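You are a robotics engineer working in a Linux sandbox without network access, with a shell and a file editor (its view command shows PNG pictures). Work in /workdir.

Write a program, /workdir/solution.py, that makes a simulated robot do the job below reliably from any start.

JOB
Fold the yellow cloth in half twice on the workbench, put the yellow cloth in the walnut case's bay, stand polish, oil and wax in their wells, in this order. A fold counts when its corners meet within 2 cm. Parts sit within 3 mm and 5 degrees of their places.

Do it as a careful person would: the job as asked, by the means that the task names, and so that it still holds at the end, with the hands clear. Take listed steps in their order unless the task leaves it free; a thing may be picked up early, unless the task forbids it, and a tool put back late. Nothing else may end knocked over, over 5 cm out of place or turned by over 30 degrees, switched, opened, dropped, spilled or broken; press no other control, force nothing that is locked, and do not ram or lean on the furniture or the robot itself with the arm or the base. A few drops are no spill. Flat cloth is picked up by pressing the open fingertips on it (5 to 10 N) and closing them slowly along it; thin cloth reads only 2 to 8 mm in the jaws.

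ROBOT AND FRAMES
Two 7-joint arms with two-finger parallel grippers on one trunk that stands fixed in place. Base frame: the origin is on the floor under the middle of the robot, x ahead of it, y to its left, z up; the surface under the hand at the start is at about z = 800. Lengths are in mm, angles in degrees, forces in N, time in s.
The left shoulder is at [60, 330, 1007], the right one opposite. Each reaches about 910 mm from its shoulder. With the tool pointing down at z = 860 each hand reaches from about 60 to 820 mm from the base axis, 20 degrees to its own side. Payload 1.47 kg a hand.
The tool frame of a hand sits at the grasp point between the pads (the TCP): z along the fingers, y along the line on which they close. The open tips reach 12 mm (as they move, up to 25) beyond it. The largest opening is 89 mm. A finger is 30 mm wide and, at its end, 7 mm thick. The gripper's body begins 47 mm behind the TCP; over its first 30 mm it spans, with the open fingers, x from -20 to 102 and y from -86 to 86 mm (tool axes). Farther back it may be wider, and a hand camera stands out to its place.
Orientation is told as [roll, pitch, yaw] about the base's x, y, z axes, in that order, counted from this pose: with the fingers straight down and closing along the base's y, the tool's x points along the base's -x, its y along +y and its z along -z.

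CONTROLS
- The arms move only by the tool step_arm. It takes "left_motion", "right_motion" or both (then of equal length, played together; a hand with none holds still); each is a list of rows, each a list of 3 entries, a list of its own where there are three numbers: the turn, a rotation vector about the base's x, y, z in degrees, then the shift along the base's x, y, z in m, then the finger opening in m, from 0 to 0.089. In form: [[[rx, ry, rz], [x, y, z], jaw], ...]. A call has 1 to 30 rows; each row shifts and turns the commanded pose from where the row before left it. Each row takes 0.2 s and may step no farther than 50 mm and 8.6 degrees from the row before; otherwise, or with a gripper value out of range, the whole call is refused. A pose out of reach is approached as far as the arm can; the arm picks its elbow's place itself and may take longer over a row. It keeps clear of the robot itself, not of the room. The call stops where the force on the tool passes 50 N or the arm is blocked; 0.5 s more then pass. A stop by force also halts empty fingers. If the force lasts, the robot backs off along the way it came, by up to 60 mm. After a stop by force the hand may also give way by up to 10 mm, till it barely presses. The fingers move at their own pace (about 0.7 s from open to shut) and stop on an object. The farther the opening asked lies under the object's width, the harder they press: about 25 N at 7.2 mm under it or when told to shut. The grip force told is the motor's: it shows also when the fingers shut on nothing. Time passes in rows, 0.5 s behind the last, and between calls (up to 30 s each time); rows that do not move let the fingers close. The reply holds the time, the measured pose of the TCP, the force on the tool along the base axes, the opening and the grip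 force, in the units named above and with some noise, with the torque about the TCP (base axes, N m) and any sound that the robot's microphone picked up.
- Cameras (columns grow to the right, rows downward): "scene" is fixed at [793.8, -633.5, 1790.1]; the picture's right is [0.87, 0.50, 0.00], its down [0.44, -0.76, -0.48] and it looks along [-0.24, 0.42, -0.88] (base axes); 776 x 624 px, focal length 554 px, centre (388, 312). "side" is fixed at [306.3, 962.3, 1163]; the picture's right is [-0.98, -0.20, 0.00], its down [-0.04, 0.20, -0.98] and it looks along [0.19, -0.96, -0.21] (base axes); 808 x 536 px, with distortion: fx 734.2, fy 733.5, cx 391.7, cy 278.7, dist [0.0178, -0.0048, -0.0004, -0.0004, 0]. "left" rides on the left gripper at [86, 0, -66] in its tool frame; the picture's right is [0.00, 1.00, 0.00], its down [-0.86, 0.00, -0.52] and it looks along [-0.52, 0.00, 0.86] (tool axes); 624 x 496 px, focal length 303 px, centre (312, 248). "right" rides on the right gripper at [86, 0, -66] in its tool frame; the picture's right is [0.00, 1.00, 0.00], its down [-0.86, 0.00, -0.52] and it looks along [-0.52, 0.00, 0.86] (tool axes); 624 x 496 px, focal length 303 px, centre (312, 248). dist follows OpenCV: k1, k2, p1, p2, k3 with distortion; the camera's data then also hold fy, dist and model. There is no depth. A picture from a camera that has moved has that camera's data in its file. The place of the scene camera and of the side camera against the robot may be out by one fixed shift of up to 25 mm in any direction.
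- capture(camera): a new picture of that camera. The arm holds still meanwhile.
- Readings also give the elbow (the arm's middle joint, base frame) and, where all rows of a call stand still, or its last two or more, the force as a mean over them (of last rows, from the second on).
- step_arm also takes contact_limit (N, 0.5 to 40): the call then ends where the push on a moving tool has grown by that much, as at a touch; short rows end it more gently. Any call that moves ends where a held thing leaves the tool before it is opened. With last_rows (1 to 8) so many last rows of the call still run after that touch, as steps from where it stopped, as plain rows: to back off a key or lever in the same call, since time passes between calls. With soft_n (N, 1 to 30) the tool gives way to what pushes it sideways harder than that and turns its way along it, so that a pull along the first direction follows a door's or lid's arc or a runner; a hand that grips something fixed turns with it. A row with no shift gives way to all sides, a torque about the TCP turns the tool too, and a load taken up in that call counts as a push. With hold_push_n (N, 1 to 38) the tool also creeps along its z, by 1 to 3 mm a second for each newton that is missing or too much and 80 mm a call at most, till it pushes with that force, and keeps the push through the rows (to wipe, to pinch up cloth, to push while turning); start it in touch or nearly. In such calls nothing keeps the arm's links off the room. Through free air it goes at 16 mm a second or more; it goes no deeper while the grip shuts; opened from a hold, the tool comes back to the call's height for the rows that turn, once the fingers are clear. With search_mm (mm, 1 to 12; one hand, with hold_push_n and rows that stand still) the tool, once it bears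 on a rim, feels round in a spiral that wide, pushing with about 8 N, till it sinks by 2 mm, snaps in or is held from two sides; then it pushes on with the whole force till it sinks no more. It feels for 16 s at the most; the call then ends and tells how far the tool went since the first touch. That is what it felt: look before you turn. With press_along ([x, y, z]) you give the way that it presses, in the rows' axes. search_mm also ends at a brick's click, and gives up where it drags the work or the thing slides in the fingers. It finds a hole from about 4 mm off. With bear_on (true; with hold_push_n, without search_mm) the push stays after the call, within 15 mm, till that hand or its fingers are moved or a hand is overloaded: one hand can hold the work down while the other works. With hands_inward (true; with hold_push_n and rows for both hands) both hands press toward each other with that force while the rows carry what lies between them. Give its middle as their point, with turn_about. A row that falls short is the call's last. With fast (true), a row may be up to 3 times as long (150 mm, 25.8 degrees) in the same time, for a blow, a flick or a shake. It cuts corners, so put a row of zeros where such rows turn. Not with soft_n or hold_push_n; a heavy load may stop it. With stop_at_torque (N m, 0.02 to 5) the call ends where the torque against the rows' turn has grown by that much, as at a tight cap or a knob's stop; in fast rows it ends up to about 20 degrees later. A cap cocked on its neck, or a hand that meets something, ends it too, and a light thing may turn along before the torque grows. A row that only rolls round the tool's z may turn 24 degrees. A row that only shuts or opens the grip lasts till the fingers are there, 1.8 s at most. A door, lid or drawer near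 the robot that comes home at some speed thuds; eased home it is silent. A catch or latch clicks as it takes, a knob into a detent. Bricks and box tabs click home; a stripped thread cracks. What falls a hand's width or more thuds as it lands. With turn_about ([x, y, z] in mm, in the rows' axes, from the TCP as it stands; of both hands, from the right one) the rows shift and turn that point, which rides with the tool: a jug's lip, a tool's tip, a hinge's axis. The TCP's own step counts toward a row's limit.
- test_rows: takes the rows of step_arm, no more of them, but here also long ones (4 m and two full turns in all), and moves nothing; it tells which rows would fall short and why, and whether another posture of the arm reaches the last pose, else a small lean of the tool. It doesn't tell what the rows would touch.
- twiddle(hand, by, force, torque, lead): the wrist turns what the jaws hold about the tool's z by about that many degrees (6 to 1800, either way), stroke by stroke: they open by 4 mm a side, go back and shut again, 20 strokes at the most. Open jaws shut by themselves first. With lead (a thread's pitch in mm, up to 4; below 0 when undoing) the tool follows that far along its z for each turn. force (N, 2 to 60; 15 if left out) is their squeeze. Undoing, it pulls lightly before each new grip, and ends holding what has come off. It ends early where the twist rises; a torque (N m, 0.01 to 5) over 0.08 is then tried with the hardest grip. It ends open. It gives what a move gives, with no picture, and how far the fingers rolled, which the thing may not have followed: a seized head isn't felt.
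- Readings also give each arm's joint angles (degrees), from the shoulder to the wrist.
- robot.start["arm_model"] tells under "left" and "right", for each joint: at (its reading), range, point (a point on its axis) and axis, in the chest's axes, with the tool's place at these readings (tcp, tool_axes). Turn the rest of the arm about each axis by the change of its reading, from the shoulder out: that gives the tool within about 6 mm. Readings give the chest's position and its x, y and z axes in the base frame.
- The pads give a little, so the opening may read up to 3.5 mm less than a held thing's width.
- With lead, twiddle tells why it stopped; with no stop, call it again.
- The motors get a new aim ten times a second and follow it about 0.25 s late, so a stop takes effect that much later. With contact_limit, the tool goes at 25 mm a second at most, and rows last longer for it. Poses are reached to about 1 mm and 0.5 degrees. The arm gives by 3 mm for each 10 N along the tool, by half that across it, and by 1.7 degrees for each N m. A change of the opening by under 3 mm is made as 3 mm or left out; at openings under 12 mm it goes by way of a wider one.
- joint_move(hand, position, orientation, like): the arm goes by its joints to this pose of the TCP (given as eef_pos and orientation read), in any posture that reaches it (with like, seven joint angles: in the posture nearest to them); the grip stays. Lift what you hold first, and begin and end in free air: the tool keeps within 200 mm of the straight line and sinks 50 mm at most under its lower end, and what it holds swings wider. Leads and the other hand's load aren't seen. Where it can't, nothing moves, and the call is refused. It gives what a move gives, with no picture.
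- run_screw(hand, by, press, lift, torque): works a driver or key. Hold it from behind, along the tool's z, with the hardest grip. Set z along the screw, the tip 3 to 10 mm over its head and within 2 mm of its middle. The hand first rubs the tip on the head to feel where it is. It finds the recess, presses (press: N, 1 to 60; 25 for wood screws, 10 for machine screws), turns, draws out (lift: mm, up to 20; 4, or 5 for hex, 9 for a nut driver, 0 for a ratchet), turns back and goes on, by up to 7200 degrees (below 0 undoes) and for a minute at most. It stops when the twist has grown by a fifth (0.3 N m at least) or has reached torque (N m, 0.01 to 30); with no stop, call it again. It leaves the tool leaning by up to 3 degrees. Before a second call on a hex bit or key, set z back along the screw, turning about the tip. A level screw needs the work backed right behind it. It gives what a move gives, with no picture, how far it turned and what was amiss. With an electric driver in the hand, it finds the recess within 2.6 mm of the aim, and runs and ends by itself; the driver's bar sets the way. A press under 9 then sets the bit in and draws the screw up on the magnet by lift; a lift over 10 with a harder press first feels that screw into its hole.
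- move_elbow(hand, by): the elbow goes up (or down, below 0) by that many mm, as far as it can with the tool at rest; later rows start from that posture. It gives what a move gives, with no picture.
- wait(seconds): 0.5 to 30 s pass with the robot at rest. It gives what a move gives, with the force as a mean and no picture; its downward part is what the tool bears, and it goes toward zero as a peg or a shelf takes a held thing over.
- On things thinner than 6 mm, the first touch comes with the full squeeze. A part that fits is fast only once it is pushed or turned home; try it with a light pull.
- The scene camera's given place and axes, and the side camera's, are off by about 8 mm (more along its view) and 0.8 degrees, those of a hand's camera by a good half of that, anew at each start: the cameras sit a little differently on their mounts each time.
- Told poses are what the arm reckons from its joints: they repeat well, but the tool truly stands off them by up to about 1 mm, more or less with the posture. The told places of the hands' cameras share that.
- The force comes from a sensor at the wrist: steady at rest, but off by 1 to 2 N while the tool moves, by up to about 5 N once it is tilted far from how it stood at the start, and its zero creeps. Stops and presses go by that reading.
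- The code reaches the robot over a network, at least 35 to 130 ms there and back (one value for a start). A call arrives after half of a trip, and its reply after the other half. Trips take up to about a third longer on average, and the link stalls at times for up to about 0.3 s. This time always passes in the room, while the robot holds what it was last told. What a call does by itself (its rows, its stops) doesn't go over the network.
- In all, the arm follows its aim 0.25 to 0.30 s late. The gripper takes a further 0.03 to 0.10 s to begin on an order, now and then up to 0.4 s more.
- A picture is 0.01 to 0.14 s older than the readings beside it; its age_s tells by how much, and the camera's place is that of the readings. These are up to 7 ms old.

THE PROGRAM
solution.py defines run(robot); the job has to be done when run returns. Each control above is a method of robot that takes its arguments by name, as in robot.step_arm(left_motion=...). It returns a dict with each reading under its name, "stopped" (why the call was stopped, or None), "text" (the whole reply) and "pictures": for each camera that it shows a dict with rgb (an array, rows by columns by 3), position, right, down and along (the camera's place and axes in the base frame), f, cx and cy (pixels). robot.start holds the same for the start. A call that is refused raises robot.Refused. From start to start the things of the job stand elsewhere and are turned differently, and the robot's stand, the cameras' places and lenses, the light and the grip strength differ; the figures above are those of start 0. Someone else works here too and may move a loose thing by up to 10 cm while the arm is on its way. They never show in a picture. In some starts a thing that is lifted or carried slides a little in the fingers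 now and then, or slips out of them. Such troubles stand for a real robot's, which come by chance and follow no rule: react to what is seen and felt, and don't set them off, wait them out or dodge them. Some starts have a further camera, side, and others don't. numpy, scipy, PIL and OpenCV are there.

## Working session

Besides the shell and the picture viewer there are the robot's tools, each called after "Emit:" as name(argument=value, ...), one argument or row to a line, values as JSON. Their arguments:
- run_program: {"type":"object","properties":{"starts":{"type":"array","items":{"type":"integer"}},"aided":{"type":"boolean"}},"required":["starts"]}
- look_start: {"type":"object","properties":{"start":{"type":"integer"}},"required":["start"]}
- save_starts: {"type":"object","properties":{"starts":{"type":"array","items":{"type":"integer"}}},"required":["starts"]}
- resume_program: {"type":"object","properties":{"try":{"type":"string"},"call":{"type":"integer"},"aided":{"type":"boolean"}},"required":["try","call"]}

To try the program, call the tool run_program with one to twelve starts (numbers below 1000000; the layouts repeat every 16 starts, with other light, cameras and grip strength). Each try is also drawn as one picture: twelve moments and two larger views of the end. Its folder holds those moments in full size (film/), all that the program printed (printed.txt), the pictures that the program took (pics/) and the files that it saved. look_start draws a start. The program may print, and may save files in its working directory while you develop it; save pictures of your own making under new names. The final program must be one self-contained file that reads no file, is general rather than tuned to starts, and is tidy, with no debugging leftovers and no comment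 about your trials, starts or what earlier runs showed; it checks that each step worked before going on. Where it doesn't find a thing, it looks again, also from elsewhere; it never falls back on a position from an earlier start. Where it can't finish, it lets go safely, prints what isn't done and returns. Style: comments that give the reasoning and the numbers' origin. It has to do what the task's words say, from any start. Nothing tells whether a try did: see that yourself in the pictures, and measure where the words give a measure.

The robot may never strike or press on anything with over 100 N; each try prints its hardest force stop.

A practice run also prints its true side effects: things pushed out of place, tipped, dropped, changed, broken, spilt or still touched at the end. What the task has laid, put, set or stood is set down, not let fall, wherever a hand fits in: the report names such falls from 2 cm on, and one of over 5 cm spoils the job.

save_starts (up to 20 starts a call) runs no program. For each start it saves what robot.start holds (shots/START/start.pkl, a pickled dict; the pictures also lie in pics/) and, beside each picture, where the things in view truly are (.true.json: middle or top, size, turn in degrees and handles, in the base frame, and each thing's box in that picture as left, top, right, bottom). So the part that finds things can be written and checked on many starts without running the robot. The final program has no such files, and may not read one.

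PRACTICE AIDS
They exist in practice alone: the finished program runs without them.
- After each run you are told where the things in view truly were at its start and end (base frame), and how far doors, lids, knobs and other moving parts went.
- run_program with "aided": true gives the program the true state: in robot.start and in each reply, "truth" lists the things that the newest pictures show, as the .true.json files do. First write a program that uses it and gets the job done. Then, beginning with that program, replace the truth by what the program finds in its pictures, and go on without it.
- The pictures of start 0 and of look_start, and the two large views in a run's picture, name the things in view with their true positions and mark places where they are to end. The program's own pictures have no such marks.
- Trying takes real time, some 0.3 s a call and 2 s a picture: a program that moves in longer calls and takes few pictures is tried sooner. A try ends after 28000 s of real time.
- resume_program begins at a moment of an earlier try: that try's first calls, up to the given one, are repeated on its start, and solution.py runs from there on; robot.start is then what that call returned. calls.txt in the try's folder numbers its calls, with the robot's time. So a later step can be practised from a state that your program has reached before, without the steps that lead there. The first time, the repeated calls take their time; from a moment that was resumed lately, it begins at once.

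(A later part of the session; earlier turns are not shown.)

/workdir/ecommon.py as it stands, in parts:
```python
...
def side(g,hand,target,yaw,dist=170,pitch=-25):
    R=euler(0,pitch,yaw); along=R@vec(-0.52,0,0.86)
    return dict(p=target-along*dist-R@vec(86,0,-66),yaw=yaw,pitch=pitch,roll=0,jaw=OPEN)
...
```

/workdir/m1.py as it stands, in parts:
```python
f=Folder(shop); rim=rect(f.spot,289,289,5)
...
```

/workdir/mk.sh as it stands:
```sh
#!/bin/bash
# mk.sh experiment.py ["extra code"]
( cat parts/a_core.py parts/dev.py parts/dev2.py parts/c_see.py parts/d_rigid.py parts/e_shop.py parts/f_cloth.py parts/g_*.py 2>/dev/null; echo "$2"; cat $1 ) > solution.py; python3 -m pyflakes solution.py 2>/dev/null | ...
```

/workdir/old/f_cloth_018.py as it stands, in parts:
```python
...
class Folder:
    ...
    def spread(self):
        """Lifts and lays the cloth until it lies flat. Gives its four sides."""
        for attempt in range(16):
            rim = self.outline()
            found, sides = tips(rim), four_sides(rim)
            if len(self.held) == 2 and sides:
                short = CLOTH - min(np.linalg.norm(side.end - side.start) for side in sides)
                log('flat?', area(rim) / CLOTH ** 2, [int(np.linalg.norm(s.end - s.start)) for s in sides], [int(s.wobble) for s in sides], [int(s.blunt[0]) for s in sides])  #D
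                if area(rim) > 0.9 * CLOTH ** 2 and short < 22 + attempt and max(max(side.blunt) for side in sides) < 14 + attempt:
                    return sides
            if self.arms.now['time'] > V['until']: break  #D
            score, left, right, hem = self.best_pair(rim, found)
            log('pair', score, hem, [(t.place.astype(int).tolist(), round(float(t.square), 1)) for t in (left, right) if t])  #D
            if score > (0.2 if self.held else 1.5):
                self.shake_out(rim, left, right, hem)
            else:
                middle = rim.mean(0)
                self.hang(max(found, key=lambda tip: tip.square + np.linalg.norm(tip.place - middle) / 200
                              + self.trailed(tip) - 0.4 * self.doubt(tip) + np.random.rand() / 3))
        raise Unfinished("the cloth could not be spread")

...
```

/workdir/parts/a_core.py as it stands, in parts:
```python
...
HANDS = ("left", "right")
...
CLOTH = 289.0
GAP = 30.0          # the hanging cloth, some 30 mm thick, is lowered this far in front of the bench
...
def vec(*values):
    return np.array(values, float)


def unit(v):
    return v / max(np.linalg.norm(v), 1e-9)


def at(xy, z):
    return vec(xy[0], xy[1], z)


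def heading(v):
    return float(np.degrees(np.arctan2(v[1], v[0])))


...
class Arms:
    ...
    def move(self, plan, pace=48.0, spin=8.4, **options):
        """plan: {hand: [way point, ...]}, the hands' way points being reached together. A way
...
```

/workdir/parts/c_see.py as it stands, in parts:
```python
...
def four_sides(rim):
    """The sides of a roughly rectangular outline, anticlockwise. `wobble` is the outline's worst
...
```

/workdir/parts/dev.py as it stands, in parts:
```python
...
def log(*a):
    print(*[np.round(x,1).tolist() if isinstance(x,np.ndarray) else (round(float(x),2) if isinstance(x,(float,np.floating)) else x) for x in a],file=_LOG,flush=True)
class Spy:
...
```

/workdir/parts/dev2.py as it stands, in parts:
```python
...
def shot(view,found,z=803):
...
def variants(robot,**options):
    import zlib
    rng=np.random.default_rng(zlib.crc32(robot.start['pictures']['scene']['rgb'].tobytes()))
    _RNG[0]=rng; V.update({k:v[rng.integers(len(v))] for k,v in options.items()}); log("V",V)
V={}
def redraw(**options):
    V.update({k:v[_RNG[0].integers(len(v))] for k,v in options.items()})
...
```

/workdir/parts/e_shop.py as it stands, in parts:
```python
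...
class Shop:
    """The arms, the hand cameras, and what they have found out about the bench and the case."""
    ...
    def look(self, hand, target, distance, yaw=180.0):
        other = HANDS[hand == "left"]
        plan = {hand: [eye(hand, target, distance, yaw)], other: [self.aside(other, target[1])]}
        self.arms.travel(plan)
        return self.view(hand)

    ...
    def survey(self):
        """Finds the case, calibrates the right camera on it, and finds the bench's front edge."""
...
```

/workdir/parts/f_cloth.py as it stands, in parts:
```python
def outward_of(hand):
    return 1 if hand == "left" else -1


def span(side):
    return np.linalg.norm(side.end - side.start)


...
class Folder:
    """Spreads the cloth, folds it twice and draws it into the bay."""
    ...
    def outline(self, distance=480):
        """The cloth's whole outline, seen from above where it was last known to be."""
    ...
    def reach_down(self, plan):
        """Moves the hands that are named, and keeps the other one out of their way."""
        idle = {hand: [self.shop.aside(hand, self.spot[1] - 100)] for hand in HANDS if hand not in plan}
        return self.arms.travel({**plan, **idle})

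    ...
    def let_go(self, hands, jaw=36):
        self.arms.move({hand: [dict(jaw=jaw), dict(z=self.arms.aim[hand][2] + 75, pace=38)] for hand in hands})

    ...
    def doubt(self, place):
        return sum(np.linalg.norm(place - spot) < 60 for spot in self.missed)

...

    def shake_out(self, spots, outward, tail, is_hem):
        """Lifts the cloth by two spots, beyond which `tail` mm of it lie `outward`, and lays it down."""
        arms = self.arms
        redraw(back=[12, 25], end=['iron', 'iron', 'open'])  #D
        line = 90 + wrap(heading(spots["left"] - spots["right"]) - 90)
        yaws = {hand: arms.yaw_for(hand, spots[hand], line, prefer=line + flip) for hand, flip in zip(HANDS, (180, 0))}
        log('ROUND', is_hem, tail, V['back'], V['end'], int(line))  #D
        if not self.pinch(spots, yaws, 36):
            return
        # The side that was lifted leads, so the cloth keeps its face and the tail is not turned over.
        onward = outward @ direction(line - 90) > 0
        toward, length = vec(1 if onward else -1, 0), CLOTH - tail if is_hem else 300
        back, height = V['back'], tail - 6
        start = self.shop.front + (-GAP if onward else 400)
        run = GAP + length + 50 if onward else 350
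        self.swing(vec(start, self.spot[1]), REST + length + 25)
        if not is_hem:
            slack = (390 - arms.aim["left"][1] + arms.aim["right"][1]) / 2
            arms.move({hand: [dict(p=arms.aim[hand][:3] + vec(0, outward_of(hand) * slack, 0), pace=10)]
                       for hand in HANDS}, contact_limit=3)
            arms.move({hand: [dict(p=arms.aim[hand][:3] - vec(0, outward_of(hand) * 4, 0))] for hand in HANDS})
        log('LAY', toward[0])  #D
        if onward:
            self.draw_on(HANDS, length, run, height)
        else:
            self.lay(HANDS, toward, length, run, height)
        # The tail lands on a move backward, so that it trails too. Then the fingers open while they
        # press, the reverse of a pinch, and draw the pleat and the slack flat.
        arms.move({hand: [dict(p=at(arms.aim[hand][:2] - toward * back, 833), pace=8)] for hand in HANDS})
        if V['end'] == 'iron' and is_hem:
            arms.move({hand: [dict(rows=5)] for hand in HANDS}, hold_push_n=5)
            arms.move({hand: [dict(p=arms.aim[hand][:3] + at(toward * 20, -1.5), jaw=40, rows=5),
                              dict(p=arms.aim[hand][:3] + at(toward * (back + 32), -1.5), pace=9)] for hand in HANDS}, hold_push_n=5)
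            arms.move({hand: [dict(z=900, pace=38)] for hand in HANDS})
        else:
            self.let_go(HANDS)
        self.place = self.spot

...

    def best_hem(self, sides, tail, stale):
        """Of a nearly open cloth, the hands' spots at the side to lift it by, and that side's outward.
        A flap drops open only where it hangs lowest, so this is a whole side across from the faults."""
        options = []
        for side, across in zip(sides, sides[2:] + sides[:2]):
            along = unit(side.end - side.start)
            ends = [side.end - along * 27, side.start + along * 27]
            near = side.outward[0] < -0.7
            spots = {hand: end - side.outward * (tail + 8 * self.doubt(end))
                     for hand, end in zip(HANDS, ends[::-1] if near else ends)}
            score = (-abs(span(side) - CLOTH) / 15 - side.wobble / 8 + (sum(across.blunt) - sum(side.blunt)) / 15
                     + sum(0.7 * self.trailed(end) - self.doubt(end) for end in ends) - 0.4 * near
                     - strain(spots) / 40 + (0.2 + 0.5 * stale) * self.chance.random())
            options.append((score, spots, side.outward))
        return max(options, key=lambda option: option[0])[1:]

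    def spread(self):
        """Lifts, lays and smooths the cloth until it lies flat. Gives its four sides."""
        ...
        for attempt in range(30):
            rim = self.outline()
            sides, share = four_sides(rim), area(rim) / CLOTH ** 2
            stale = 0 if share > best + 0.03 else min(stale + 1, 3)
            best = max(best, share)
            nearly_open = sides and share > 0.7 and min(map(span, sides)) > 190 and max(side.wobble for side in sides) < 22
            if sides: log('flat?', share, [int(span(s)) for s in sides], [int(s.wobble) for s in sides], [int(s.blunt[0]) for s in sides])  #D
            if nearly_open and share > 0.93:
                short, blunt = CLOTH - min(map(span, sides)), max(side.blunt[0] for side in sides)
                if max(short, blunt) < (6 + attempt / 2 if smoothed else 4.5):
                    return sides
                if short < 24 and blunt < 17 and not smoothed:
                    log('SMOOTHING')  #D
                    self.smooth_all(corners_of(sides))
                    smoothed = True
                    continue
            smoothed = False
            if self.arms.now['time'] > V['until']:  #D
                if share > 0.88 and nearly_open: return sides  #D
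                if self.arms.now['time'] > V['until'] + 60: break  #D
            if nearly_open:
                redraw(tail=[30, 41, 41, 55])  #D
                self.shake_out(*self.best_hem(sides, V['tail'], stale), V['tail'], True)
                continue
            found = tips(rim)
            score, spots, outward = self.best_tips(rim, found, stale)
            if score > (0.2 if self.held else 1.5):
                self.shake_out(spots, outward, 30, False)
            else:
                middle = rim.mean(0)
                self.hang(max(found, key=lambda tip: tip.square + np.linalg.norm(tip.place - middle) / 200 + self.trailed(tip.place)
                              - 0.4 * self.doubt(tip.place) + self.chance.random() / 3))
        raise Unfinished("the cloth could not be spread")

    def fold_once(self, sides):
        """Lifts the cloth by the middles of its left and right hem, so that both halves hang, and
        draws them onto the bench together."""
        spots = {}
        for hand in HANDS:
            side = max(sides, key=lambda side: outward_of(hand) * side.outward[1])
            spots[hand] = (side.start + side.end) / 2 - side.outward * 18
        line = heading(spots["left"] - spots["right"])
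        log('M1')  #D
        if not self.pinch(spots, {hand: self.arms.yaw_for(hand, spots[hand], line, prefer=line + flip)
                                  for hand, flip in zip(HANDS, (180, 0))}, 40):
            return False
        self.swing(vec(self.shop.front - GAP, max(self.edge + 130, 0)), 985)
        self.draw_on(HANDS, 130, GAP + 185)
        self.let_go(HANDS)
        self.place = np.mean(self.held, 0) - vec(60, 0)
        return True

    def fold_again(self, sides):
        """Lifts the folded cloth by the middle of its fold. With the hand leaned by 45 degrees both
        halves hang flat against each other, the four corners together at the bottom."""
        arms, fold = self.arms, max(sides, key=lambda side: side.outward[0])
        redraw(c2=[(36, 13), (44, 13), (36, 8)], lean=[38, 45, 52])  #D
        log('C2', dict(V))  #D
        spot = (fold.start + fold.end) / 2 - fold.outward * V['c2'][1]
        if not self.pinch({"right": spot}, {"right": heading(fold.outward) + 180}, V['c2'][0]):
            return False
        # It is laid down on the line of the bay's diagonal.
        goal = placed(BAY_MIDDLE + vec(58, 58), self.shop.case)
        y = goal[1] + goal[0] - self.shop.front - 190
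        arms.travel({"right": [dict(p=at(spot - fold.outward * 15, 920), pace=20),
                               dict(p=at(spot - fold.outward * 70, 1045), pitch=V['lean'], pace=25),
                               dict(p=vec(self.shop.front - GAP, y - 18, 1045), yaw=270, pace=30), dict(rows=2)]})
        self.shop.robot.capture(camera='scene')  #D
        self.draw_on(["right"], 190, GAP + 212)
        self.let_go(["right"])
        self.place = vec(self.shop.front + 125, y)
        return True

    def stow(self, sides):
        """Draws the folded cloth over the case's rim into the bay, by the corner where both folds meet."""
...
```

```bash
cd /workdir && cat parts/a_core.py parts/c_see.py
```

```text
import itertools
import re
from collections import namedtuple

import cv2
import numpy as np
from scipy.ndimage import gaussian_filter1d, minimum_filter1d
from scipy.optimize import least_squares
from scipy.spatial.transform import Rotation

HANDS = ("left", "right")
SHOULDER = {"left": np.array([60.0, 330.0, 1007.0]), "right": np.array([60.0, -330.0, 1007.0])}
DOWN = np.diag([-1.0, 1.0, -1.0])   # tool axes at roll = pitch = yaw = 0
UP = np.array([0.0, 0.0, 1.0])
CAMERA = np.array([86.0, 0.0, -66.0])
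OPEN = 89.0
TIP = 25.0          # the nearly shut fingertips lie this far beyond the TCP
BENCH, CARDBOARD = 800.0, 804.0
REST = BENCH + TIP  # the TCP's height when the fingertips touch the bench
CLOTH = 289.0
GAP = 30.0          # the hanging cloth, some 30 mm thick, is lowered this far in front of the bench
# The case's own frame: first along its length toward the wells, then away from the robot.
CASE, BAY, BAY_MIDDLE = np.array([284.0, 200.0]), np.array([190.0, 184.0]), np.array([-40.0, 0.0])
CASE_TOP, CASE_FLOOR = 832.0, 812.0
# Heights count from a part's foot: `shoulder` is where its colour shows from above, `grip` where the
# TCP takes it so that the fingertips end above the case and the gripper's body above the other parts.
Part = namedtuple("Part", "name width height cap shoulder grip well seat colour")
PARTS = (Part("polish", 35.0, 100.0, 19.3, 74.0, 62.0, 37.4, (99.3, 67.7), (-0.2, 0.37, 1.0)),
         Part("oil", 27.0, 85.0, 19.3, 60.0, 64.0, 29.4, (99.3, 9.7), (-1.0, -0.55, -0.35)),
         Part("wax", 48.0, 37.0, 47.3, 37.0, 45.0, 50.5, (99.3, -60.3), (-0.2, -0.14, -0.45)))


def vec(*values):
    return np.array(values, float)


def unit(v):
    return v / max(np.linalg.norm(v), 1e-9)


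def at(xy, z):
    return vec(xy[0], xy[1], z)


def heading(v):
    return float(np.degrees(np.arctan2(v[1], v[0])))


def direction(degrees):
    return vec(np.cos(np.radians(degrees)), np.sin(np.radians(degrees)))


def left_of(v):
    return vec(-v[1], v[0])


def wrap(degrees, period=360.0):
    return (degrees + period / 2) % period - period / 2


def euler(roll, pitch, yaw):
    return Rotation.from_euler("xyz", [roll, pitch, yaw], degrees=True).as_matrix() @ DOWN


def turn(rotvec):
    return Rotation.from_rotvec(rotvec, degrees=True).as_matrix()


def turn_between(a, b):
    return Rotation.from_matrix(b @ a.T).as_rotvec(degrees=True)


def stretch(hand, p, axes):
    """Distance from the shoulder to the wrist. By the arm model the wrist lies 247 mm behind
    the TCP and 76 mm beside the tool's axis, and at most 649 mm from the shoulder."""
    back = p - 247 * axes[:, 2] - SHOULDER[hand]
    along = back @ axes[:, 2]
    return np.hypot(along, np.linalg.norm(back - along * axes[:, 2]) - 76)


def leaned(hand, p, axes):
    """The tool's axes, leaned away from the shoulder just enough to keep p in easy reach."""
    out = unit((p - SHOULDER[hand])[:2])
    hinge = vec(out[1], -out[0], 0)
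    low, high = 0.0, 70.0
    if stretch(hand, p, axes) <= 630:
        return axes
    for _ in range(10):
        middle = (low + high) / 2
        if stretch(hand, p, turn(hinge * middle) @ axes) > 630:
            low = middle
        else:
            high = middle
    return turn(hinge * high) @ axes


def azimuth(hand, p):
    return heading(np.asarray(p)[:2] - SHOULDER[hand][:2])


class Arms:
    """Moves the two hands through way points and keeps the newest readings.

    A hand's aim is the array x, y, z, roll, pitch, yaw, jaw. The yaw is not wrapped: the last
    joint's stop lies where the yaw equals the hand's azimuth from its shoulder, so yaws are kept
    between that and a full turn more, and a move never winds through the stop."""
    FIELDS = {"roll": 3, "pitch": 4, "yaw": 5, "jaw": 6}

    def __init__(self, robot):
        self.robot, self.now = robot, robot.start
        self.aim, self.sent, self.left_over = {}, {}, {}
        for hand in HANDS:
            p, (roll, pitch, yaw) = self.position(hand), self.now[hand + "_orientation"]
            joint = self.now[hand + "_joint angles"][6] * (1 if hand == "left" else -1)
            guess = azimuth(hand, p) + 180 + joint
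            jaw = 0.0 if self.width(hand) < 12 else min(OPEN, self.width(hand))
            self.aim[hand] = vec(*p, roll, pitch, guess + wrap(yaw - guess), jaw)
            self.sent[hand] = (p, self.axes(hand))

    def position(self, hand):
        return vec(*self.now[hand + "_eef_pos"])

    def axes(self, hand):
        return euler(*self.now[hand + "_orientation"])

    def force(self, hand):
        return vec(*self.now[hand + "_force"])

    def width(self, hand):
        return self.now[hand + "_gripper_width"]

    def way(self, hand, points):
        aims = [self.aim[hand].copy()]
        for point in points:
            aim = aims[-1].copy()
            if "p" in point:
                aim[:3] = point["p"]
            if "z" in point:
                aim[2] = point["z"]
            for name, index in self.FIELDS.items():
                aim[index] = point.get(name, aim[index])
            aims.append(aim)
        return aims

    @staticmethod
    def pose(hand, aim):
        return aim[:3].copy(), leaned(hand, aim[:3], euler(*aim[3:6]))

    def leg(self, hand, start, a, b, count):
        """Poses and openings of `count` even rows from aim a to aim b; the hand is at `start`."""
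        first = self.pose(hand, a)
        shift, twist = start[0] - first[0], turn_between(first[1], start[1])
        steps = []
        for t in np.arange(1, count + 1) / count:
            aim = a + (b - a) * t
            p, axes = self.pose(hand, aim)
            steps.append((p + shift * (1 - t), turn(twist * (1 - t)) @ axes, aim))
        return steps

    @staticmethod
    def rows(start, steps):
        rows, (p, axes) = [], start
        for q, new, aim in steps:
            rows.append([turn_between(axes, new).tolist(), ((q - p) / 1000).tolist(),
                         float(np.clip(aim[6], 0, OPEN)) / 1000])
            p, axes = q, new
        return rows

    def move(self, plan, pace=48.0, spin=8.4, **options):
        """plan: {hand: [way point, ...]}, the hands' way points being reached together. A way
        point names what changes (p, z, roll, pitch, yaw, jaw) and may set its own pace (mm a row)
        or least number of rows. Returns why the move stopped, or None. `left_over` then holds the
        way points that were not reached."""
        legs = max(len(points) for points in plan.values())
        plan = {hand: list(points) + [{}] * (legs - len(points)) for hand, points in plan.items()}
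        aims = {hand: self.way(hand, points) for hand, points in plan.items()}
        steps, ends = {hand: [] for hand in plan}, []
        for k in range(legs):
            count = max(points[k].get("rows", 1) for points in plan.values())
            longest = min(points[k].get("pace", pace) for points in plan.values())
            starts = {hand: steps[hand][-1][:2] if k else self.sent[hand] for hand in plan}
            while True:
                new = {hand: self.leg(hand, starts[hand], aims[hand][k], aims[hand][k + 1], count)
                       for hand in plan}
                excess = max(max(np.linalg.norm(row[0]) / spin, 1000 * np.linalg.norm(row[1]) / longest)
                             for hand in plan for row in self.rows(starts[hand], new[hand]))
                if excess <= 1.0001:
                    break
                count = max(count + 1, int(count * excess))
            for hand in plan:
                steps[hand] += new[hand]
            ends.append(count + (ends[-1] if ends else 0))
        rows = {hand: self.rows(self.sent[hand], steps[hand]) for hand in plan}
        stopped, done = None, ends[-1]
        for first in range(0, ends[-1], 30):
            self.now = self.robot.step_arm(
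                **{hand + "_motion": rows[hand][first:first + 30] for hand in plan}, **options)
            stopped = self.now["stopped"]
            if stopped:
                row = re.search(r"row (\d+)", stopped)
                done = min(first + int(row.group(1)), ends[-1]) if row else first + 1
                break
        reached = int(np.searchsorted(ends, done))
        self.left_over = {hand: [dict(point, p=aim[:3], **{name: aim[i] for name, i in self.FIELDS.items()})
                                 for point, aim in zip(plan[hand][reached:], aims[hand][reached + 1:])]
                          for hand in plan}
        for hand in plan:
            *self.sent[hand], self.aim[hand] = steps[hand][done - 1]
            # After a stop, or short of a pose, the robot counts on from where the tool is. Under
            # load the tool stands off its order by up to 0.3 mm for each newton.
            slack = 2.0 + 0.5 * np.linalg.norm(self.force(hand))
            astray = np.linalg.norm(self.position(hand) - self.sent[hand][0]) > slack
            askew = np.linalg.norm(turn_between(self.axes(hand), self.sent[hand][1])) > slack * 0.6
            if "hold_push_n" in options and not stopped:
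                self.aim[hand][2] = self.sent[hand][0][2] = self.position(hand)[2] - 0.6 * options["hold_push_n"]
            elif stopped or astray or askew:
                self.sent[hand] = (self.position(hand), self.axes(hand))
                self.aim[hand][:3] = self.position(hand)
        return stopped

    def travel(self, plan):
        """A move through free air that goes on where a hand falls short or loses its load.
        Tells whether the hands arrived."""
        goals = {hand: self.pose(hand, self.way(hand, points)[-1]) for hand, points in plan.items()}
        for _ in range(4):
            stopped = self.move(plan)
            if stopped and "left the tool" not in stopped:
                return False
            if not stopped and all(np.linalg.norm(self.position(hand) - p) < 3.5
                                   and np.linalg.norm(turn_between(self.axes(hand), axes)) < 2.5
                                   for hand, (p, axes) in goals.items()):
                return True
            plan = self.left_over
        return False

    def yaw_for(self, hand, p, yaw, period=180.0, prefer=None):
        """Of the yaws that equal `yaw` up to `period`, the one nearest to `prefer` (the present
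        one if not given) among those at least 20 degrees off the last joint's stop."""
        middle = azimuth(hand, p) + 180
        prefer = self.aim[hand][5] if prefer is None else prefer
        options = middle + wrap(yaw - middle, period) + period * np.arange(-360 // period, 360 // period + 1)
        return float(min(options, key=lambda y: (max(abs(y - middle), 160), abs(y - prefer))))


class View:
    """A picture with its camera; maps between pixels and points of the base frame."""

    def __init__(self, picture, correction=None):
        self.picture, self.rgb = picture, np.ascontiguousarray(picture["rgb"])
        self.origin = np.array(picture["position"], float)
        self.axes = np.array([picture[k] for k in ("right", "down", "along")], float).T
        self.matrix = np.array([[picture["f"], 0, picture["cx"]],
                                [0, picture.get("fy", picture["f"]), picture["cy"]], [0, 0, 1]], float)
        self.dist = np.array(picture.get("dist", np.zeros(5)), float)
        if correction is not None:
            self.origin = self.origin + self.axes @ correction[:3]
            self.axes = self.axes @ turn(correction[3:6])

    def pixels(self, points):
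        local = (np.asarray(points, float) - self.origin) @ self.axes
        depth = np.maximum(local[..., 2], 1e-3)
        x, y = local[..., 0] / depth, local[..., 1] / depth
        k1, k2, p1, p2, k3 = self.dist
        r2 = np.minimum(x * x + y * y, 4.0)
        gain = 1 + r2 * (k1 + r2 * (k2 + r2 * k3))
        x, y = (x * gain + 2 * p1 * x * y + p2 * (r2 + 2 * x * x),
                y * gain + p1 * (r2 + 2 * y * y) + 2 * p2 * x * y)
        return np.stack([x, y], -1) * np.diag(self.matrix)[:2] + self.matrix[:2, 2]

    def rays(self, pixels):
        flat = cv2.undistortPoints(np.asarray(pixels, float).reshape(-1, 1, 2), self.matrix, self.dist)
        return np.c_[flat[:, 0], np.ones(len(flat))] @ self.axes.T

    def hidden(self):
        """The pixels that a hand's own open fingers and body cover: what is dark and joined to
        the picture's lower rim, and the lowest rows."""
        rows = len(self.rgb)
        dark = (cv2.GaussianBlur(self.rgb, (0, 0), 1.5).max(2) < 0.42 * np.percentile(self.rgb.max(2), 80))
        dark[:rows // 2] = False
        dark[int(0.88 * rows):] = True
        _, labels = cv2.connectedComponents(dark.astype(np.uint8))
        return cv2.dilate((labels == labels[-1, 0]).astype(np.uint8), np.ones((5, 5))) > 0

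    def clear(self):
        """1 where the picture shows the room, away from its rim and the hand; else 0."""
        return cv2.erode((~self.hidden()).astype(np.float32), np.ones((7, 7)), borderValue=0)

    def on_plane(self, pixels, z):
        rays = self.rays(pixels)
        return self.origin[:2] + rays[:, :2] * ((z - self.origin[2]) / rays[:, 2])[:, None]


class Grid:
    """A map of a level rectangle, seen from above with x up and y to the left."""

    def __init__(self, centre, half, step=1.0):
        half = np.broadcast_to(half, 2)
        self.top, self.step = np.asarray(centre, float)[:2] + half, step
        self.shape = tuple((2 * half / step).astype(int) + 1)

    def places(self, cells):
        """Base x, y of (column, row) cells."""
        return self.top - np.asarray(cells, float)[..., ::-1] * self.step

    def cells(self, places):
        return ((self.top - np.asarray(places, float)[..., :2]) / self.step)[..., ::-1]

    def all_places(self):
        return self.places(np.stack(np.meshgrid(np.arange(self.shape[1]), np.arange(self.shape[0])), -1))

    def draw(self, view, z, image=None):
        """The view's picture, or an image of its size, as it falls on the plane at height z."""
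        places = self.all_places()
        pixels = view.pixels(np.dstack([places, np.full(self.shape, z)])).astype(np.float32)
        return cv2.remap(view.rgb if image is None else image, pixels[..., 0], pixels[..., 1], cv2.INTER_LINEAR)



def mask_of(condition, close=0, clean=0):
    mask = condition.astype(np.uint8)
    for size, operation in ((close, cv2.MORPH_CLOSE), (clean, cv2.MORPH_OPEN)):
        if size:
            mask = cv2.morphologyEx(mask, operation, cv2.getStructuringElement(cv2.MORPH_ELLIPSE, (size, size)))
    return mask


def outlines(grid, mask):
    """The outlines of a mask's patches in the base frame, largest first."""
    found = cv2.findContours(mask, cv2.RETR_EXTERNAL, cv2.CHAIN_APPROX_NONE)[0]
    return [grid.places(c[:, 0]) for c in sorted(found, key=cv2.contourArea, reverse=True)]


def area(outline):
    return cv2.contourArea(outline.astype(np.float32))


def rectangle(outline):
    """Middle, direction of the long side, length and width of the tightest rectangle."""
    middle, (length, width), angle = cv2.minAreaRect(outline.astype(np.float32))
    if length < width:
        length, width, angle = width, length, angle + 90
    return vec(*middle), direction(angle), length, width


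def log_colours(view):
    return np.log(cv2.GaussianBlur(view.rgb.astype(np.float32), (0, 0), 0.8) + 4)


def woody(view):
    """Pixels of bare bench or cardboard: bright, and far redder than blue, unlike the floor."""
    red, _, blue = np.moveaxis(log_colours(view), 2, 0)
    return (red - blue > 0.38) & (red > np.percentile(red, 75) - 0.75)


def front_edge(view):
    """The x of the bench's front edge in a view from above that looks back at the robot."""
    grid = Grid((330, view.origin[1]), (260, 110), 2.0)
    wood = grid.draw(view, BENCH, woody(view).astype(np.float32)).mean(1)
    return float(grid.top[0] - grid.step * np.argmax(np.cumsum(wood - 0.4)))


def yellowness(view):
    """By this index the cloth lies about 0.7 above wood and 0.5 above cardboard, whatever the
    brightness; taking off the wood's value removes the camera's colour cast. Green things score
    high too, but are far less red than wood, while the cloth is just as red."""
    red, green, blue = np.moveaxis(log_colours(view), 2, 0)
    yellow, wood = 3 * green - 2 * red - blue, woody(view)
    if not wood.any():
        return np.zeros_like(yellow)
    plausible = (green > np.log(30)) & (red - green > np.median((red - green)[wood]) - 0.17)
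    return np.where(plausible, yellow - np.percentile(yellow[wood], 30), 0).astype(np.float32)


def cloth_outline(view, centre, z=BENCH + 3):
    """The outline of the yellow cloth near `centre`, and whether all of it is in view."""
    grid = Grid(centre, 420)
    found = outlines(grid, mask_of(grid.draw(view, z, yellowness(view)) > 0.39, close=7, clean=3))
    if not found or area(found[0]) < 5000:
        return None, False
    cells = grid.cells(found[0]).round().astype(int)
    seen = grid.draw(view, z, view.clear())[cells[:, 1], cells[:, 0]]
    return found[0], bool(seen.all() and 0 < cells.min() and cells.max() < grid.shape[0] - 1)


def evenly(outline):
    """The outline anticlockwise, smoothed, with a point at each millimetre."""
    if cv2.contourArea(outline.astype(np.float32), oriented=True) < 0:
        outline = outline[::-1]
    smooth = gaussian_filter1d(outline, 1.5, axis=0, mode="wrap")
    closed = np.vstack([smooth, smooth[:1]])
    run = np.r_[0, np.cumsum(np.linalg.norm(np.diff(closed, axis=0), axis=1))]
    return np.stack([np.interp(np.arange(int(run[-1])), run, closed[:, k]) for k in (0, 1)], 1)


def line_through(points):
    """A point and the direction (from first to last) of the best line, and its worst miss."""
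    dx, dy, x, y = cv2.fitLine(points.astype(np.float32), cv2.DIST_L1, 0, 0.01, 0.01).ravel()
    along = vec(dx, dy) * (1 if (points[-1] - points[0]) @ vec(dx, dy) > 0 else -1)
    return vec(x, y), along, float(np.abs((points - vec(x, y)) @ left_of(along)).max())


def crossing(a, b):
    turned = a[1] @ left_of(b[1])
    return a[0] + a[1] * ((b[0] - a[0]) @ left_of(b[1])) / (turned if abs(turned) > 1e-3 else 1e-3)


Tip = namedtuple("Tip", "index place inward angle square")


def tips(rim):
    """Where an even outline juts out. `square` (0 to 1) tells how much a tip looks like one of
    the cloth's own corners: a sharp right angle between two straight hems."""
    count = len(rim)
    before, after = np.roll(rim, 24, 0) - rim, np.roll(rim, -24, 0) - rim
    opening = np.degrees(np.arctan2(after[:, 0] * before[:, 1] - after[:, 1] * before[:, 0],
                                    np.sum(after * before, 1))) % 360
    found = []
    for i in np.flatnonzero((opening == minimum_filter1d(opening, 45, mode="wrap")) & (opening < 145)):
        arms = [line_through(rim[(i + sign * np.arange(6, 42)) % count]) for sign in (1, -1)]
        angle = np.degrees(np.arccos(np.clip(arms[0][1] @ arms[1][1], -1, 1)))
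        blunt = np.linalg.norm(crossing(*arms) - rim[i])
        square = np.exp(-((angle - 90) / 16) ** 2 - (max(arms[0][2], arms[1][2]) / 4.5) ** 2
                        - (max(blunt - 2.5, 0) / 5) ** 2)
        found.append(Tip(i, rim[i], unit(unit(before[i]) + unit(after[i])), angle, square))
    return found


def bulge(rim, a, b):
    """How far the outline strays from the chord on its way from tip a to tip b."""
    stretch_of_rim = rim[(a.index + np.arange((b.index - a.index) % len(rim) + 1)) % len(rim)]
    return float(np.abs((stretch_of_rim - a.place) @ left_of(unit(b.place - a.place))).max())


Side = namedtuple("Side", "start end outward wobble blunt")


def four_sides(rim):
    """The sides of a roughly rectangular outline, anticlockwise. `wobble` is the outline's worst
    miss of a side's middle part; `blunt` is how far it stays off the corners at both ends."""
    middle, along, length, width = rectangle(rim)
    lines = []
    for k in range(4):
        outward = direction(heading(along) + 90 * k)
        depth, span = ((length, width), (width, length))[k % 2]
        ahead, aside = (rim - middle) @ outward, (rim - middle) @ left_of(outward)
        chosen = np.flatnonzero((ahead > depth / 4) & (np.abs(aside) < 0.36 * span))
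        if len(chosen) < 10:
            return None
        lines.append(line_through(rim[chosen[np.argsort(aside[chosen])]]))
    corners = [crossing(lines[k - 1], lines[k]) for k in range(4)]
    blunt = [np.linalg.norm(rim - corner, axis=1).min() for corner in corners]
    return [Side(corners[k], corners[(k + 1) % 4], -left_of(lines[k][1]), lines[k][2],
                 (blunt[k], blunt[(k + 1) % 4])) for k in range(4)]
```

```bash
cd /workdir && grep -n -A26 "def fold_again\|def fold_corner\|def fold_two" old/f_cloth_018.py | head -80; python3 an3.py 018 | grep -v "^   flat\|sides \[" | cut -c1-150 | head -120
```

```text
268:    def fold_again(self, sides):
269-        """The same across the folded cloth. Both folds then meet in the corner that points to the bay."""
270-        free, spine = (max(sides, key=lambda side: sign * side.outward[1]) for sign in (1, -1))
271-        redraw(m2=[(44, 17, 6), (56, 17, 6)])  #D
272-        log('M2', dict(V))  #D
273-        width, inset, push = V['m2']
274-        spots = {"left": (free.start + free.end) / 2 - free.outward * inset,
275-                 "right": (spine.start + spine.end) / 2 - spine.outward * 12}
276-        line = heading(spots["left"] - spots["right"])
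277-        spots["left"] += direction(line) * max(116 - np.linalg.norm(spots["left"] - spots["right"]), 0)
278-        if not self.pinch(spots, {"left": line + 180, "right": line}, width, push):
279-            return False
280-        self.shop.robot.capture(camera='left')  #D
281-        corner, toward = self.packet_place()
282-        end = corner + left_of(toward) * 70
283-        self.arms.travel(self.swing(vec(self.shop.front - 30, end[1]), 90, 985))
284-        self.draw_on(128, end[0])
285-        self.let_go(HANDS)
286-        self.place = end - toward * 60
287-        return True
288-
289-    def fold_by_centre(self, sides):
290-        """Lifts the folded cloth by the middle of its fold, so that both its halves hang from there."""
291-        arms = self.arms
292-        spine = max(sides, key=lambda side: side.outward[0])
293-        spot = (spine.start + spine.end) / 2 - spine.outward * 13
294-        redraw(c2=[36, 44, 56], lean=[0, 25, 45, 45])  #D
018_start112 no M1
018_start113 no M1
018_start114 {'until': 190, 'second': 'one'}
   SMOOTH0
   unfinished Traceback (most recent call last):
018_start115 {'until': 190, 'second': 'one'}
   SMOOTH0
   unfinished Traceback (most recent call last):
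018_start116 no M1
018_start117 no M1
018_start118 {'until': 190, 'second': 'one'}
   SMOOTH0
   M1 {'m1': (44, 20)} [-1.0, 0.0]
      w ['2.3', '2.0']
   FOLD1
      r 17 [-15,1] z1,10 | 6 [-4,5] z1,2
   SMOOTH1
      r 17 [-15,1] z1,9 | 6 [-4,5] z1,2
   C2 {'c2': 36, 'lean': 0}
      w ['0.0', '35.6']
      s max 44 [[14,7,20],[-5,-25,40],[-8,3,32],[-1,15,20]]
      s max 65 [[-1,24,1],[12,-40,1],[-8,-8,3],[-2,24,2]]
      s max 64 [[14,17,17],[-6,-34,51],[-9,-3,35],[-1,22,21]]
   FOLD2
      r max 80 [[4,34,2],[3,-46,1],[-16,-20,1],[9,31,3]]
   SMOOTH2
      r max 80 [[5,35,2],[4,-45,1],[-18,-21,1],[9,32,3]]
   CARRY [439.5, -3.3]
      w ['0.0', '76.8']
   STOWED
      r max 103 [[25,29,27],[-43,-37,12],[-19,-21,13],[36,29,20]]
018_start119 {'until': 190, 'second': 'one'}
   SMOOTH0
   M1 {'m1': (44, 20)} [-1.0, 0.0]
      w ['2.3', '2.3']
   FOLD1
      r 2 [2,0] z1,2 | 1 [1,0] z1,1
   SMOOTH1
      r 2 [2,0] z1,2 | 1 [1,0] z1,1
   C2 {'c2': 36, 'lean': 45}
      w ['0.0', '36.4']
      s max 18 [[1,7,40],[-9,4,41],[1,-11,40],[7,0,40]]
      s max 39 [[-3,8,1],[-18,-4,6],[2,-3,1],[21,-1,0]]
      s max 30 [[3,4,43],[-13,4,43],[-6,-6,46],[14,-4,55]]
   FOLD2
      r max 40 [[-5,7,1],[-17,-3,7],[0,-2,1],[23,0,0]]
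   SMOOTH2
      r max 40 [[-5,7,1],[-17,-3,7],[0,-2,1],[23,0,0]]
   CARRY [476.0, -90.8]
      w ['0.0', '76.8']
   STOWED
      r max 20 [[-1,2,15],[-5,-6,22],[-4,0,12],[9,6,12]]
018_start120 no M1
018_start121 no M1
018_start122 no M1
018_start123 {'until': 190, 'second': 'two'}
   SMOOTH0
   M1 {'m1': (36, 16)} [-1.0, -0.0]
      w ['2.4', '2.0']
   FOLD1
      r 4 [2,4] z5,6 | 8 [3,-8] z3,4
   SMOOTH1
      r 4 [2,4] z5,6 | 8 [3,-8] z3,4
   M2 {'m2': (56, 17, 6)}
      w ['3.2', '8.8']
      l 15 [-14,3] z5,10 | 6 [-2,6] z5,3
   FOLD2
      r max 27 [[18,7,2],[-6,-6,1],[-4,-2,4],[-7,1,6]]
   SMOOTH2
      r max 26 [[17,7,2],[-7,-5,1],[-4,-2,4],[-7,1,5]]
   CARRY [466.9, 11.2]
      w ['0.0', '75.6']
   STOWED
      r max 30 [[16,12,13],[-6,-9,12],[-5,-2,13],[-4,1,16]]
```

```bash
cd /workdir && cp parts/f_cloth.py old/f_cloth_019.py && python3 - <<'E'
import re
p='parts/f_cloth.py'; s=open(p).read()
def rep(a,b):
    global s
    assert s.count(a)==1,(a,s.count(a)); s=s.replace(a,b)
rep("""    def shake_out(self, spots, outward, tail, is_hem):
        \"\"\"Lifts the cloth by two spots, beyond which `tail` mm of it lie `outward`, and lays it down.\"\"\"
        arms = self.arms
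        redraw(back=[12, 25], end=['iron', 'iron', 'open'])  #D
""","""    def shake_out(self, spots, outward, is_hem):
        \"\"\"Lifts the cloth by two spots near its rim, which lies `outward` of them, and lays it down.\"\"\"
        arms = self.arms
        redraw(back=[6, 12, 12])  #D
""")
rep("log('ROUND', is_hem, tail, V['back'], V['end'], int(line))","log('ROUND', is_hem, V['back'], int(line))")
rep("""CLOTH - tail if is_hem else 300
        back, height = V['back'], tail - 6
        start = self.shop.front + (-GAP if onward else 400)
        run = GAP + length + 50 if onward else 350
""","""CLOTH - 30 if is_hem else 295
        back, height = V['back'], 24
        start = self.shop.front + (-GAP if onward else 425)
        run = GAP + length + 15 if onward else 330
""")
rep("""        if V['end'] == 'iron' and is_hem:
            arms.move({hand: [dict(rows=5)] for hand in HANDS}, hold_push_n=5)
            arms.move({hand: [dict(p=arms.aim[hand][:3] + at(toward * 20, -1.5), jaw=40, rows=5),
                              dict(p=arms.aim[hand][:3] + at(toward * (back + 32), -1.5), pace=9)] for hand in HANDS}, hold_push_n=5)
            arms.move({hand: [dict(z=900, pace=38)] for hand in HANDS})
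        else:
            self.let_go(HANDS)
""","""        arms.move({hand: [dict(rows=5)] for hand in HANDS}, hold_push_n=5)
        arms.move({hand: [dict(p=arms.aim[hand][:3] + at(toward * 20, -1.5), jaw=40, rows=5),
                          dict(p=arms.aim[hand][:3] + at(toward * (back + 32), -1.5), pace=9)] for hand in HANDS}, hold_push_n=5)
        arms.move({hand: [dict(z=900, pace=38)] for hand in HANDS})
""")
rep("def best_hem(self, sides, tail, stale):","def best_hem(self, sides, stale):")
rep("(tail + 8 * self.doubt(end))","(30 + 5 * self.doubt(end))")
rep("""                redraw(tail=[30, 41, 41, 55])  #D
                self.shake_out(*self.best_hem(sides, V['tail'], stale), V['tail'], True)""","""                self.shake_out(*self.best_hem(sides, stale), True)""")
rep("self.shake_out(spots, outward, 30, False)","self.shake_out(spots, outward, False)")
rep("""                short, blunt = CLOTH - min(map(span, sides)), max(side.blunt[0] for side in sides)
                if max(short, blunt) < (6 + attempt / 2 if smoothed else 4.5):
""","""                short = CLOTH - min(map(span, sides))
                blunt = max(max(side.blunt[0], side.wobble) for side in sides)
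                if max(short, blunt) < (8 + attempt / 4 if smoothed else 5.5):
""")
rep("""            if self.arms.now['time'] > V['until']:  #D
                if share > 0.88 and nearly_open: return sides  #D
                if self.arms.now['time'] > V['until'] + 60: break  #D
""","""            if self.arms.now['time'] > V['until']: break  #D
""")
rep("""    def fold_once(self, sides):""","""    def tug(self, sides, by):
        \"\"\"Presses on the two near corners and draws the flat cloth `by` mm toward the robot.\"\"\"
        arms, near = self.arms, min(sides, key=lambda side: side.outward[0])
        inward = unit(near.end - near.start) * 25
        spots = dict(zip(HANDS, (near.start + inward, near.end - inward)))
        self.reach_down({hand: [dict(p=at(spot - near.outward * 25, 890), roll=0, pitch=0, jaw=0,
                                     yaw=180 + 90 * outward_of(hand)), dict(z=833, pace=28)] for hand, spot in spots.items()})
        arms.move({hand: [dict(rows=6)] for hand in HANDS}, hold_push_n=5)
        arms.move({hand: [dict(p=arms.aim[hand][:3] - vec(by, 0, 1.5), pace=9)] for hand in HANDS}, hold_push_n=5)
        arms.move({hand: [dict(z=890, pace=35)] for hand in HANDS})
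        self.place = self.place - vec(by, 0)

    def fold_once(self, sides):""")
rep("""                if max(short, blunt) < (8 + attempt / 4 if smoothed else 5.5):
                    return sides
""","""                if max(short, blunt) < (8 + attempt / 4 if smoothed else 5.5):
                    # The cardboard begins 240 mm behind the front edge; no pinch takes across its step.
                    beyond = max(sides, key=lambda side: -side.outward[1])
                    beyond = (beyond.start[0] + beyond.end[0]) / 2 - self.shop.front - 185
                    if beyond < 20:
                        return sides
                    log('TUG', beyond)  #D
                    self.tug(sides, beyond)
                    continue
""")
rep("redraw(c2=[(36, 13), (44, 13), (36, 8)], lean=[38, 45, 52])","redraw(c2=[(44, 18), (60, 18), (76, 18), (60, 12)], lean=[45])")
open(p,'w').write(s)
E
cat > x3.py <<'E'
def tell(tag,sides):
    if sides: log(tag,[int(span(s)) for s in sides],[int(s.wobble) for s in sides],[int(s.blunt[0]) for s in sides],[int(heading(s.outward)) for s in sides])
def run(robot):
    robot=SPY[0]=Spy(robot)
    variants(robot,until=[430])
    shop=Shop(robot); shop.survey(); f=Folder(shop)
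    try:
      while True:
        sides=f.spread()
        if not f.fold_once(sides): continue
        log('FOLD1'); sides=four_sides(f.outline(380)); tell('seen1',sides)
        ok=f.fold_again(sides)
        if not ok:
            sides=four_sides(f.outline(380)); tell('seen1',sides); ok=f.fold_again(sides)
        if not ok: continue
        log('FOLD2'); sides=four_sides(f.outline(320)); tell('seen2',sides)
        if f.arms.now['time']<270: log('AGAIN'); continue
        if f.stow(sides):
            log('STOWED'); v=shop.look('right',at(f.place,812),300); shot(v,np.array([f.place+d for d in ((50,50),(-50,50),(-50,-50),(50,-50))]),816)
        break
    except Exception as e:
        import traceback; log('unfinished',traceback.format_exc())
E
./mk.sh x3.py && cat m1.py an3.py parts/e_shop.py && python3 mock.py m1.py | tail -20
```

```text
f=Folder(shop); rim=rect(f.spot,289,289,5)
for i in range(14):
    sc,sp,out=f.best_tips(rim,tips(rim),3); f.shake_out(sp,out,30,False); f.held=[]
    f.shake_out(*f.best_hem(four_sides(rim),41,3),41,True); f.held=[]
f.hang(tips(rim)[0]); f.smooth_all(corners_of(four_sides(rim)))
f.fold_once(four_sides(rim))
print(f.fold_again(four_sides(rect((380,0),147,289))))
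f.smooth_all(corners_of(four_sides(rect((380,0),289,147)))[:2])
f.stow(four_sides(rect(f.place,147,147,45)))
import sys,glob,re,ast,numpy as np
run=sys.argv[1]
for d in sorted(glob.glob(f'runs/{run}_*')):
    if len(sys.argv)>2 and d.split('start')[1] not in sys.argv[2:]: continue
    L=open(d+'/log.txt').read().split('\n')
    idx=[i for i,l in enumerate(L) if l.startswith(('M1','SMOOTH0'))]
    if not idx: print(d[5:],'no M1'); continue
    i=idx[0]; i=max(j for j in range(i) if ' cap ' in L[j]); print(d[5:],L[0][2:]); prev=''; w=''
    for l in L[i:]:
        if l.startswith('PART'): break
        if re.match('[A-Z]|unfin|flat',l): print('  ',re.sub(r'\{.*\}',lambda m:str({k:v for k,v in ast.literal_eval(m.group(0)).items() if k==l[:2].lower() or (k=='lean' and l[0]=='C')}),l)[:80]); prev=l; 
        m=re.findall(r' w([\d.]+) g(\d+)',l)
        if m and any(int(g)>5 for _,g in m) and prev.startswith(('M','C')): print('      w',[a for a,g in m]); prev=''
        if ' cap ' in l and '[[' in l:
            C=np.array(ast.literal_eval(re.search(r'\[\[.*\]\]',l).group(0))); cam=l.split()[2]
            P=sorted((np.linalg.norm(C[a]-C[b]),a,b) for a in range(4) for b in range(a))
            if P[0][0]>120: s='sides %s z%s'%([int(np.linalg.norm(C[k]-C[k-1])) for k in range(4)],(C[:,2]-800).tolist())
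            elif P[-1][0]>200:
                a,b=P[0][1:]; c,e=[k for k in range(4) if k not in (a,b)]
                s=' | '.join('%d %s z%d,%d'%(np.linalg.norm(C[a]-C[b]),(C[a]-C[b])[:2].tolist(),C[a,2]-800,C[b,2]-800) for a,b in sorted(((a,b),(c,e)),key=lambda p:min(p)))
            else: s='max %d %s'%(P[-1][0],(C-[*C.mean(0)[:2].round(),800]).astype(int).tolist())
            print('     ',cam[0],s.replace(', ',','))


class Unfinished(Exception):
    """A step could not be done; the message tells which."""


def eye(hand, target, distance, yaw=180.0):
    """The way point from which a hand's camera looks at `target` from as nearly straight above
    as the arm reaches. The part of its picture that the fingers leave free is centred 17 degrees
    off the tool's axis."""
    out = unit((target - SHOULDER[hand])[:2])
    for tilt in range(0, 61, 3):
        axes = turn(vec(out[1], -out[0], 0) * tilt) @ euler(0, 17, yaw)
        p = target - axes @ (CAMERA + distance * vec(-np.sin(np.radians(17)), 0, np.cos(np.radians(17))))
        if stretch(hand, p, axes) < 625:
            break
    roll, pitch, turned = Rotation.from_matrix(axes @ DOWN).as_euler("xyz", degrees=True)
    return dict(p=p, roll=roll, pitch=pitch, yaw=yaw + wrap(turned - yaw), jaw=OPEN)


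class Shop:
    """The arms, the hand cameras, and what they have found out about the bench and the case."""

    def __init__(self, robot):
        self.robot, self.arms = robot, Arms(robot)
        self.mounts = {hand: np.zeros(6) for hand in HANDS}
        self.case = self.front = None

    def view(self, hand):
        return View(self.robot.capture(camera=hand)["pictures"][hand], self.mounts[hand])

    def aside(self, hand, y):
        """A way point that keeps a hand out of the other one's way while that works at y."""
        y = max(y + 330, 200) if hand == "left" else np.clip(y - 450, -450, -200)
        return dict(p=vec(330, y, 1080), roll=0, pitch=0, yaw=self.arms.yaw_for(hand, (330, y), 0, 1))

    def look(self, hand, target, distance, yaw=180.0):
        other = HANDS[hand == "left"]
        plan = {hand: [eye(hand, target, distance, yaw)], other: [self.aside(other, target[1])]}
        self.arms.travel(plan)
        return self.view(hand)

    def overview(self):
        """A view of the whole case and the parts beside it. It also brings the case's place up to
        date: the case is loose, and may creep or be moved."""
        for distance in (350, 440, 440):
            view = self.look("right", at(placed((70, 0), self.case), CASE_TOP), distance)
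            fit = fit_case(view, self.case, 120, self.case[2] + np.arange(-24, 25, 2))
            log('  case', fit.share, fit.pose)  #D
            moved = np.linalg.norm(fit.pose[:2] - self.case[:2])
            if fit.share > 0.55:
                self.case = vec(*fit.pose[:3], 1)
                if moved < 30:
                    break
        return view

    def survey(self):
        """Finds the case, calibrates the right camera on it, and finds the bench's front edge."""
        # The right hand first comes in toward the trunk, clear of the machines on the bench.
        x, y, z = self.arms.position("right")
        self.arms.travel({"right": [dict(p=vec(min(x, 330), y, max(z, 1080)))]})
        # Until it is calibrated, the camera may see the case up to 4 % too large or too small.
        scales = (0.96, 1.0, 1.04)
        for y in (-220, -380, 0, 200):
            view = self.look("right", vec(560, y, CASE_TOP), 430)
            fit = fit_case(view, (600, y), 230, np.arange(-120, -59, 3), scales)
            if fit.share > 0.5:
                break
        else:
            raise Unfinished("the walnut case was not found")
        # Other yaws tell the mount's offsets from the case's place, other heights its tilt, and
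        # other standpoints its roll.
        views, fits, pose = [view], [fit], fit.pose
        for spot, distance, yaw in (((-30, -50), 300, 90), ((-30, 50), 300, 270), ((60, 0), 260, 180)):
            view = self.look("right", at(placed(spot, pose), CASE_TOP), distance, yaw)
            fit = fit_case(view, pose, 110, pose[2] + np.arange(-6, 7, 2), scales)
            if fit.share > 0.7 and np.linalg.norm(fit.pose[:2] - pose[:2]) < 20:
                views.append(view)
                fits.append(fit)
        self.mounts["right"], self.case = calibrate(views, fits)
        self.front = front_edge(View(views[0].picture, self.mounts["right"]))
        log('survey', len(views), self.mounts['right'], self.case, self.front, [round(f.share, 2) for f in fits])  #DTraceback (most recent call last):
  File "/workdir/mock.py", line 29, in <module>
    exec(open('/workdir/'+sys.argv[1]).read())
    ~~~~^^^^^^^^^^^^^^^^^^^^^^^^^^^^^^^^^^^^^^
  File "<string>", line 3, in <module>
TypeError: Folder.shake_out() takes 4 positional arguments but 5 were given
```

```bash
cd /workdir && sed -i 's/f.shake_out(sp,out,30,False)/f.shake_out(sp,out,False)/; s/f.best_hem(four_sides(rim),41,3),41,True)/f.best_hem(four_sides(rim),3),True)/; s/^f.fold_once/f.tug(four_sides(rim),30); f.fold_once/' m1.py && python3 mock.py m1.py | tail -20
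```

```text
True
```

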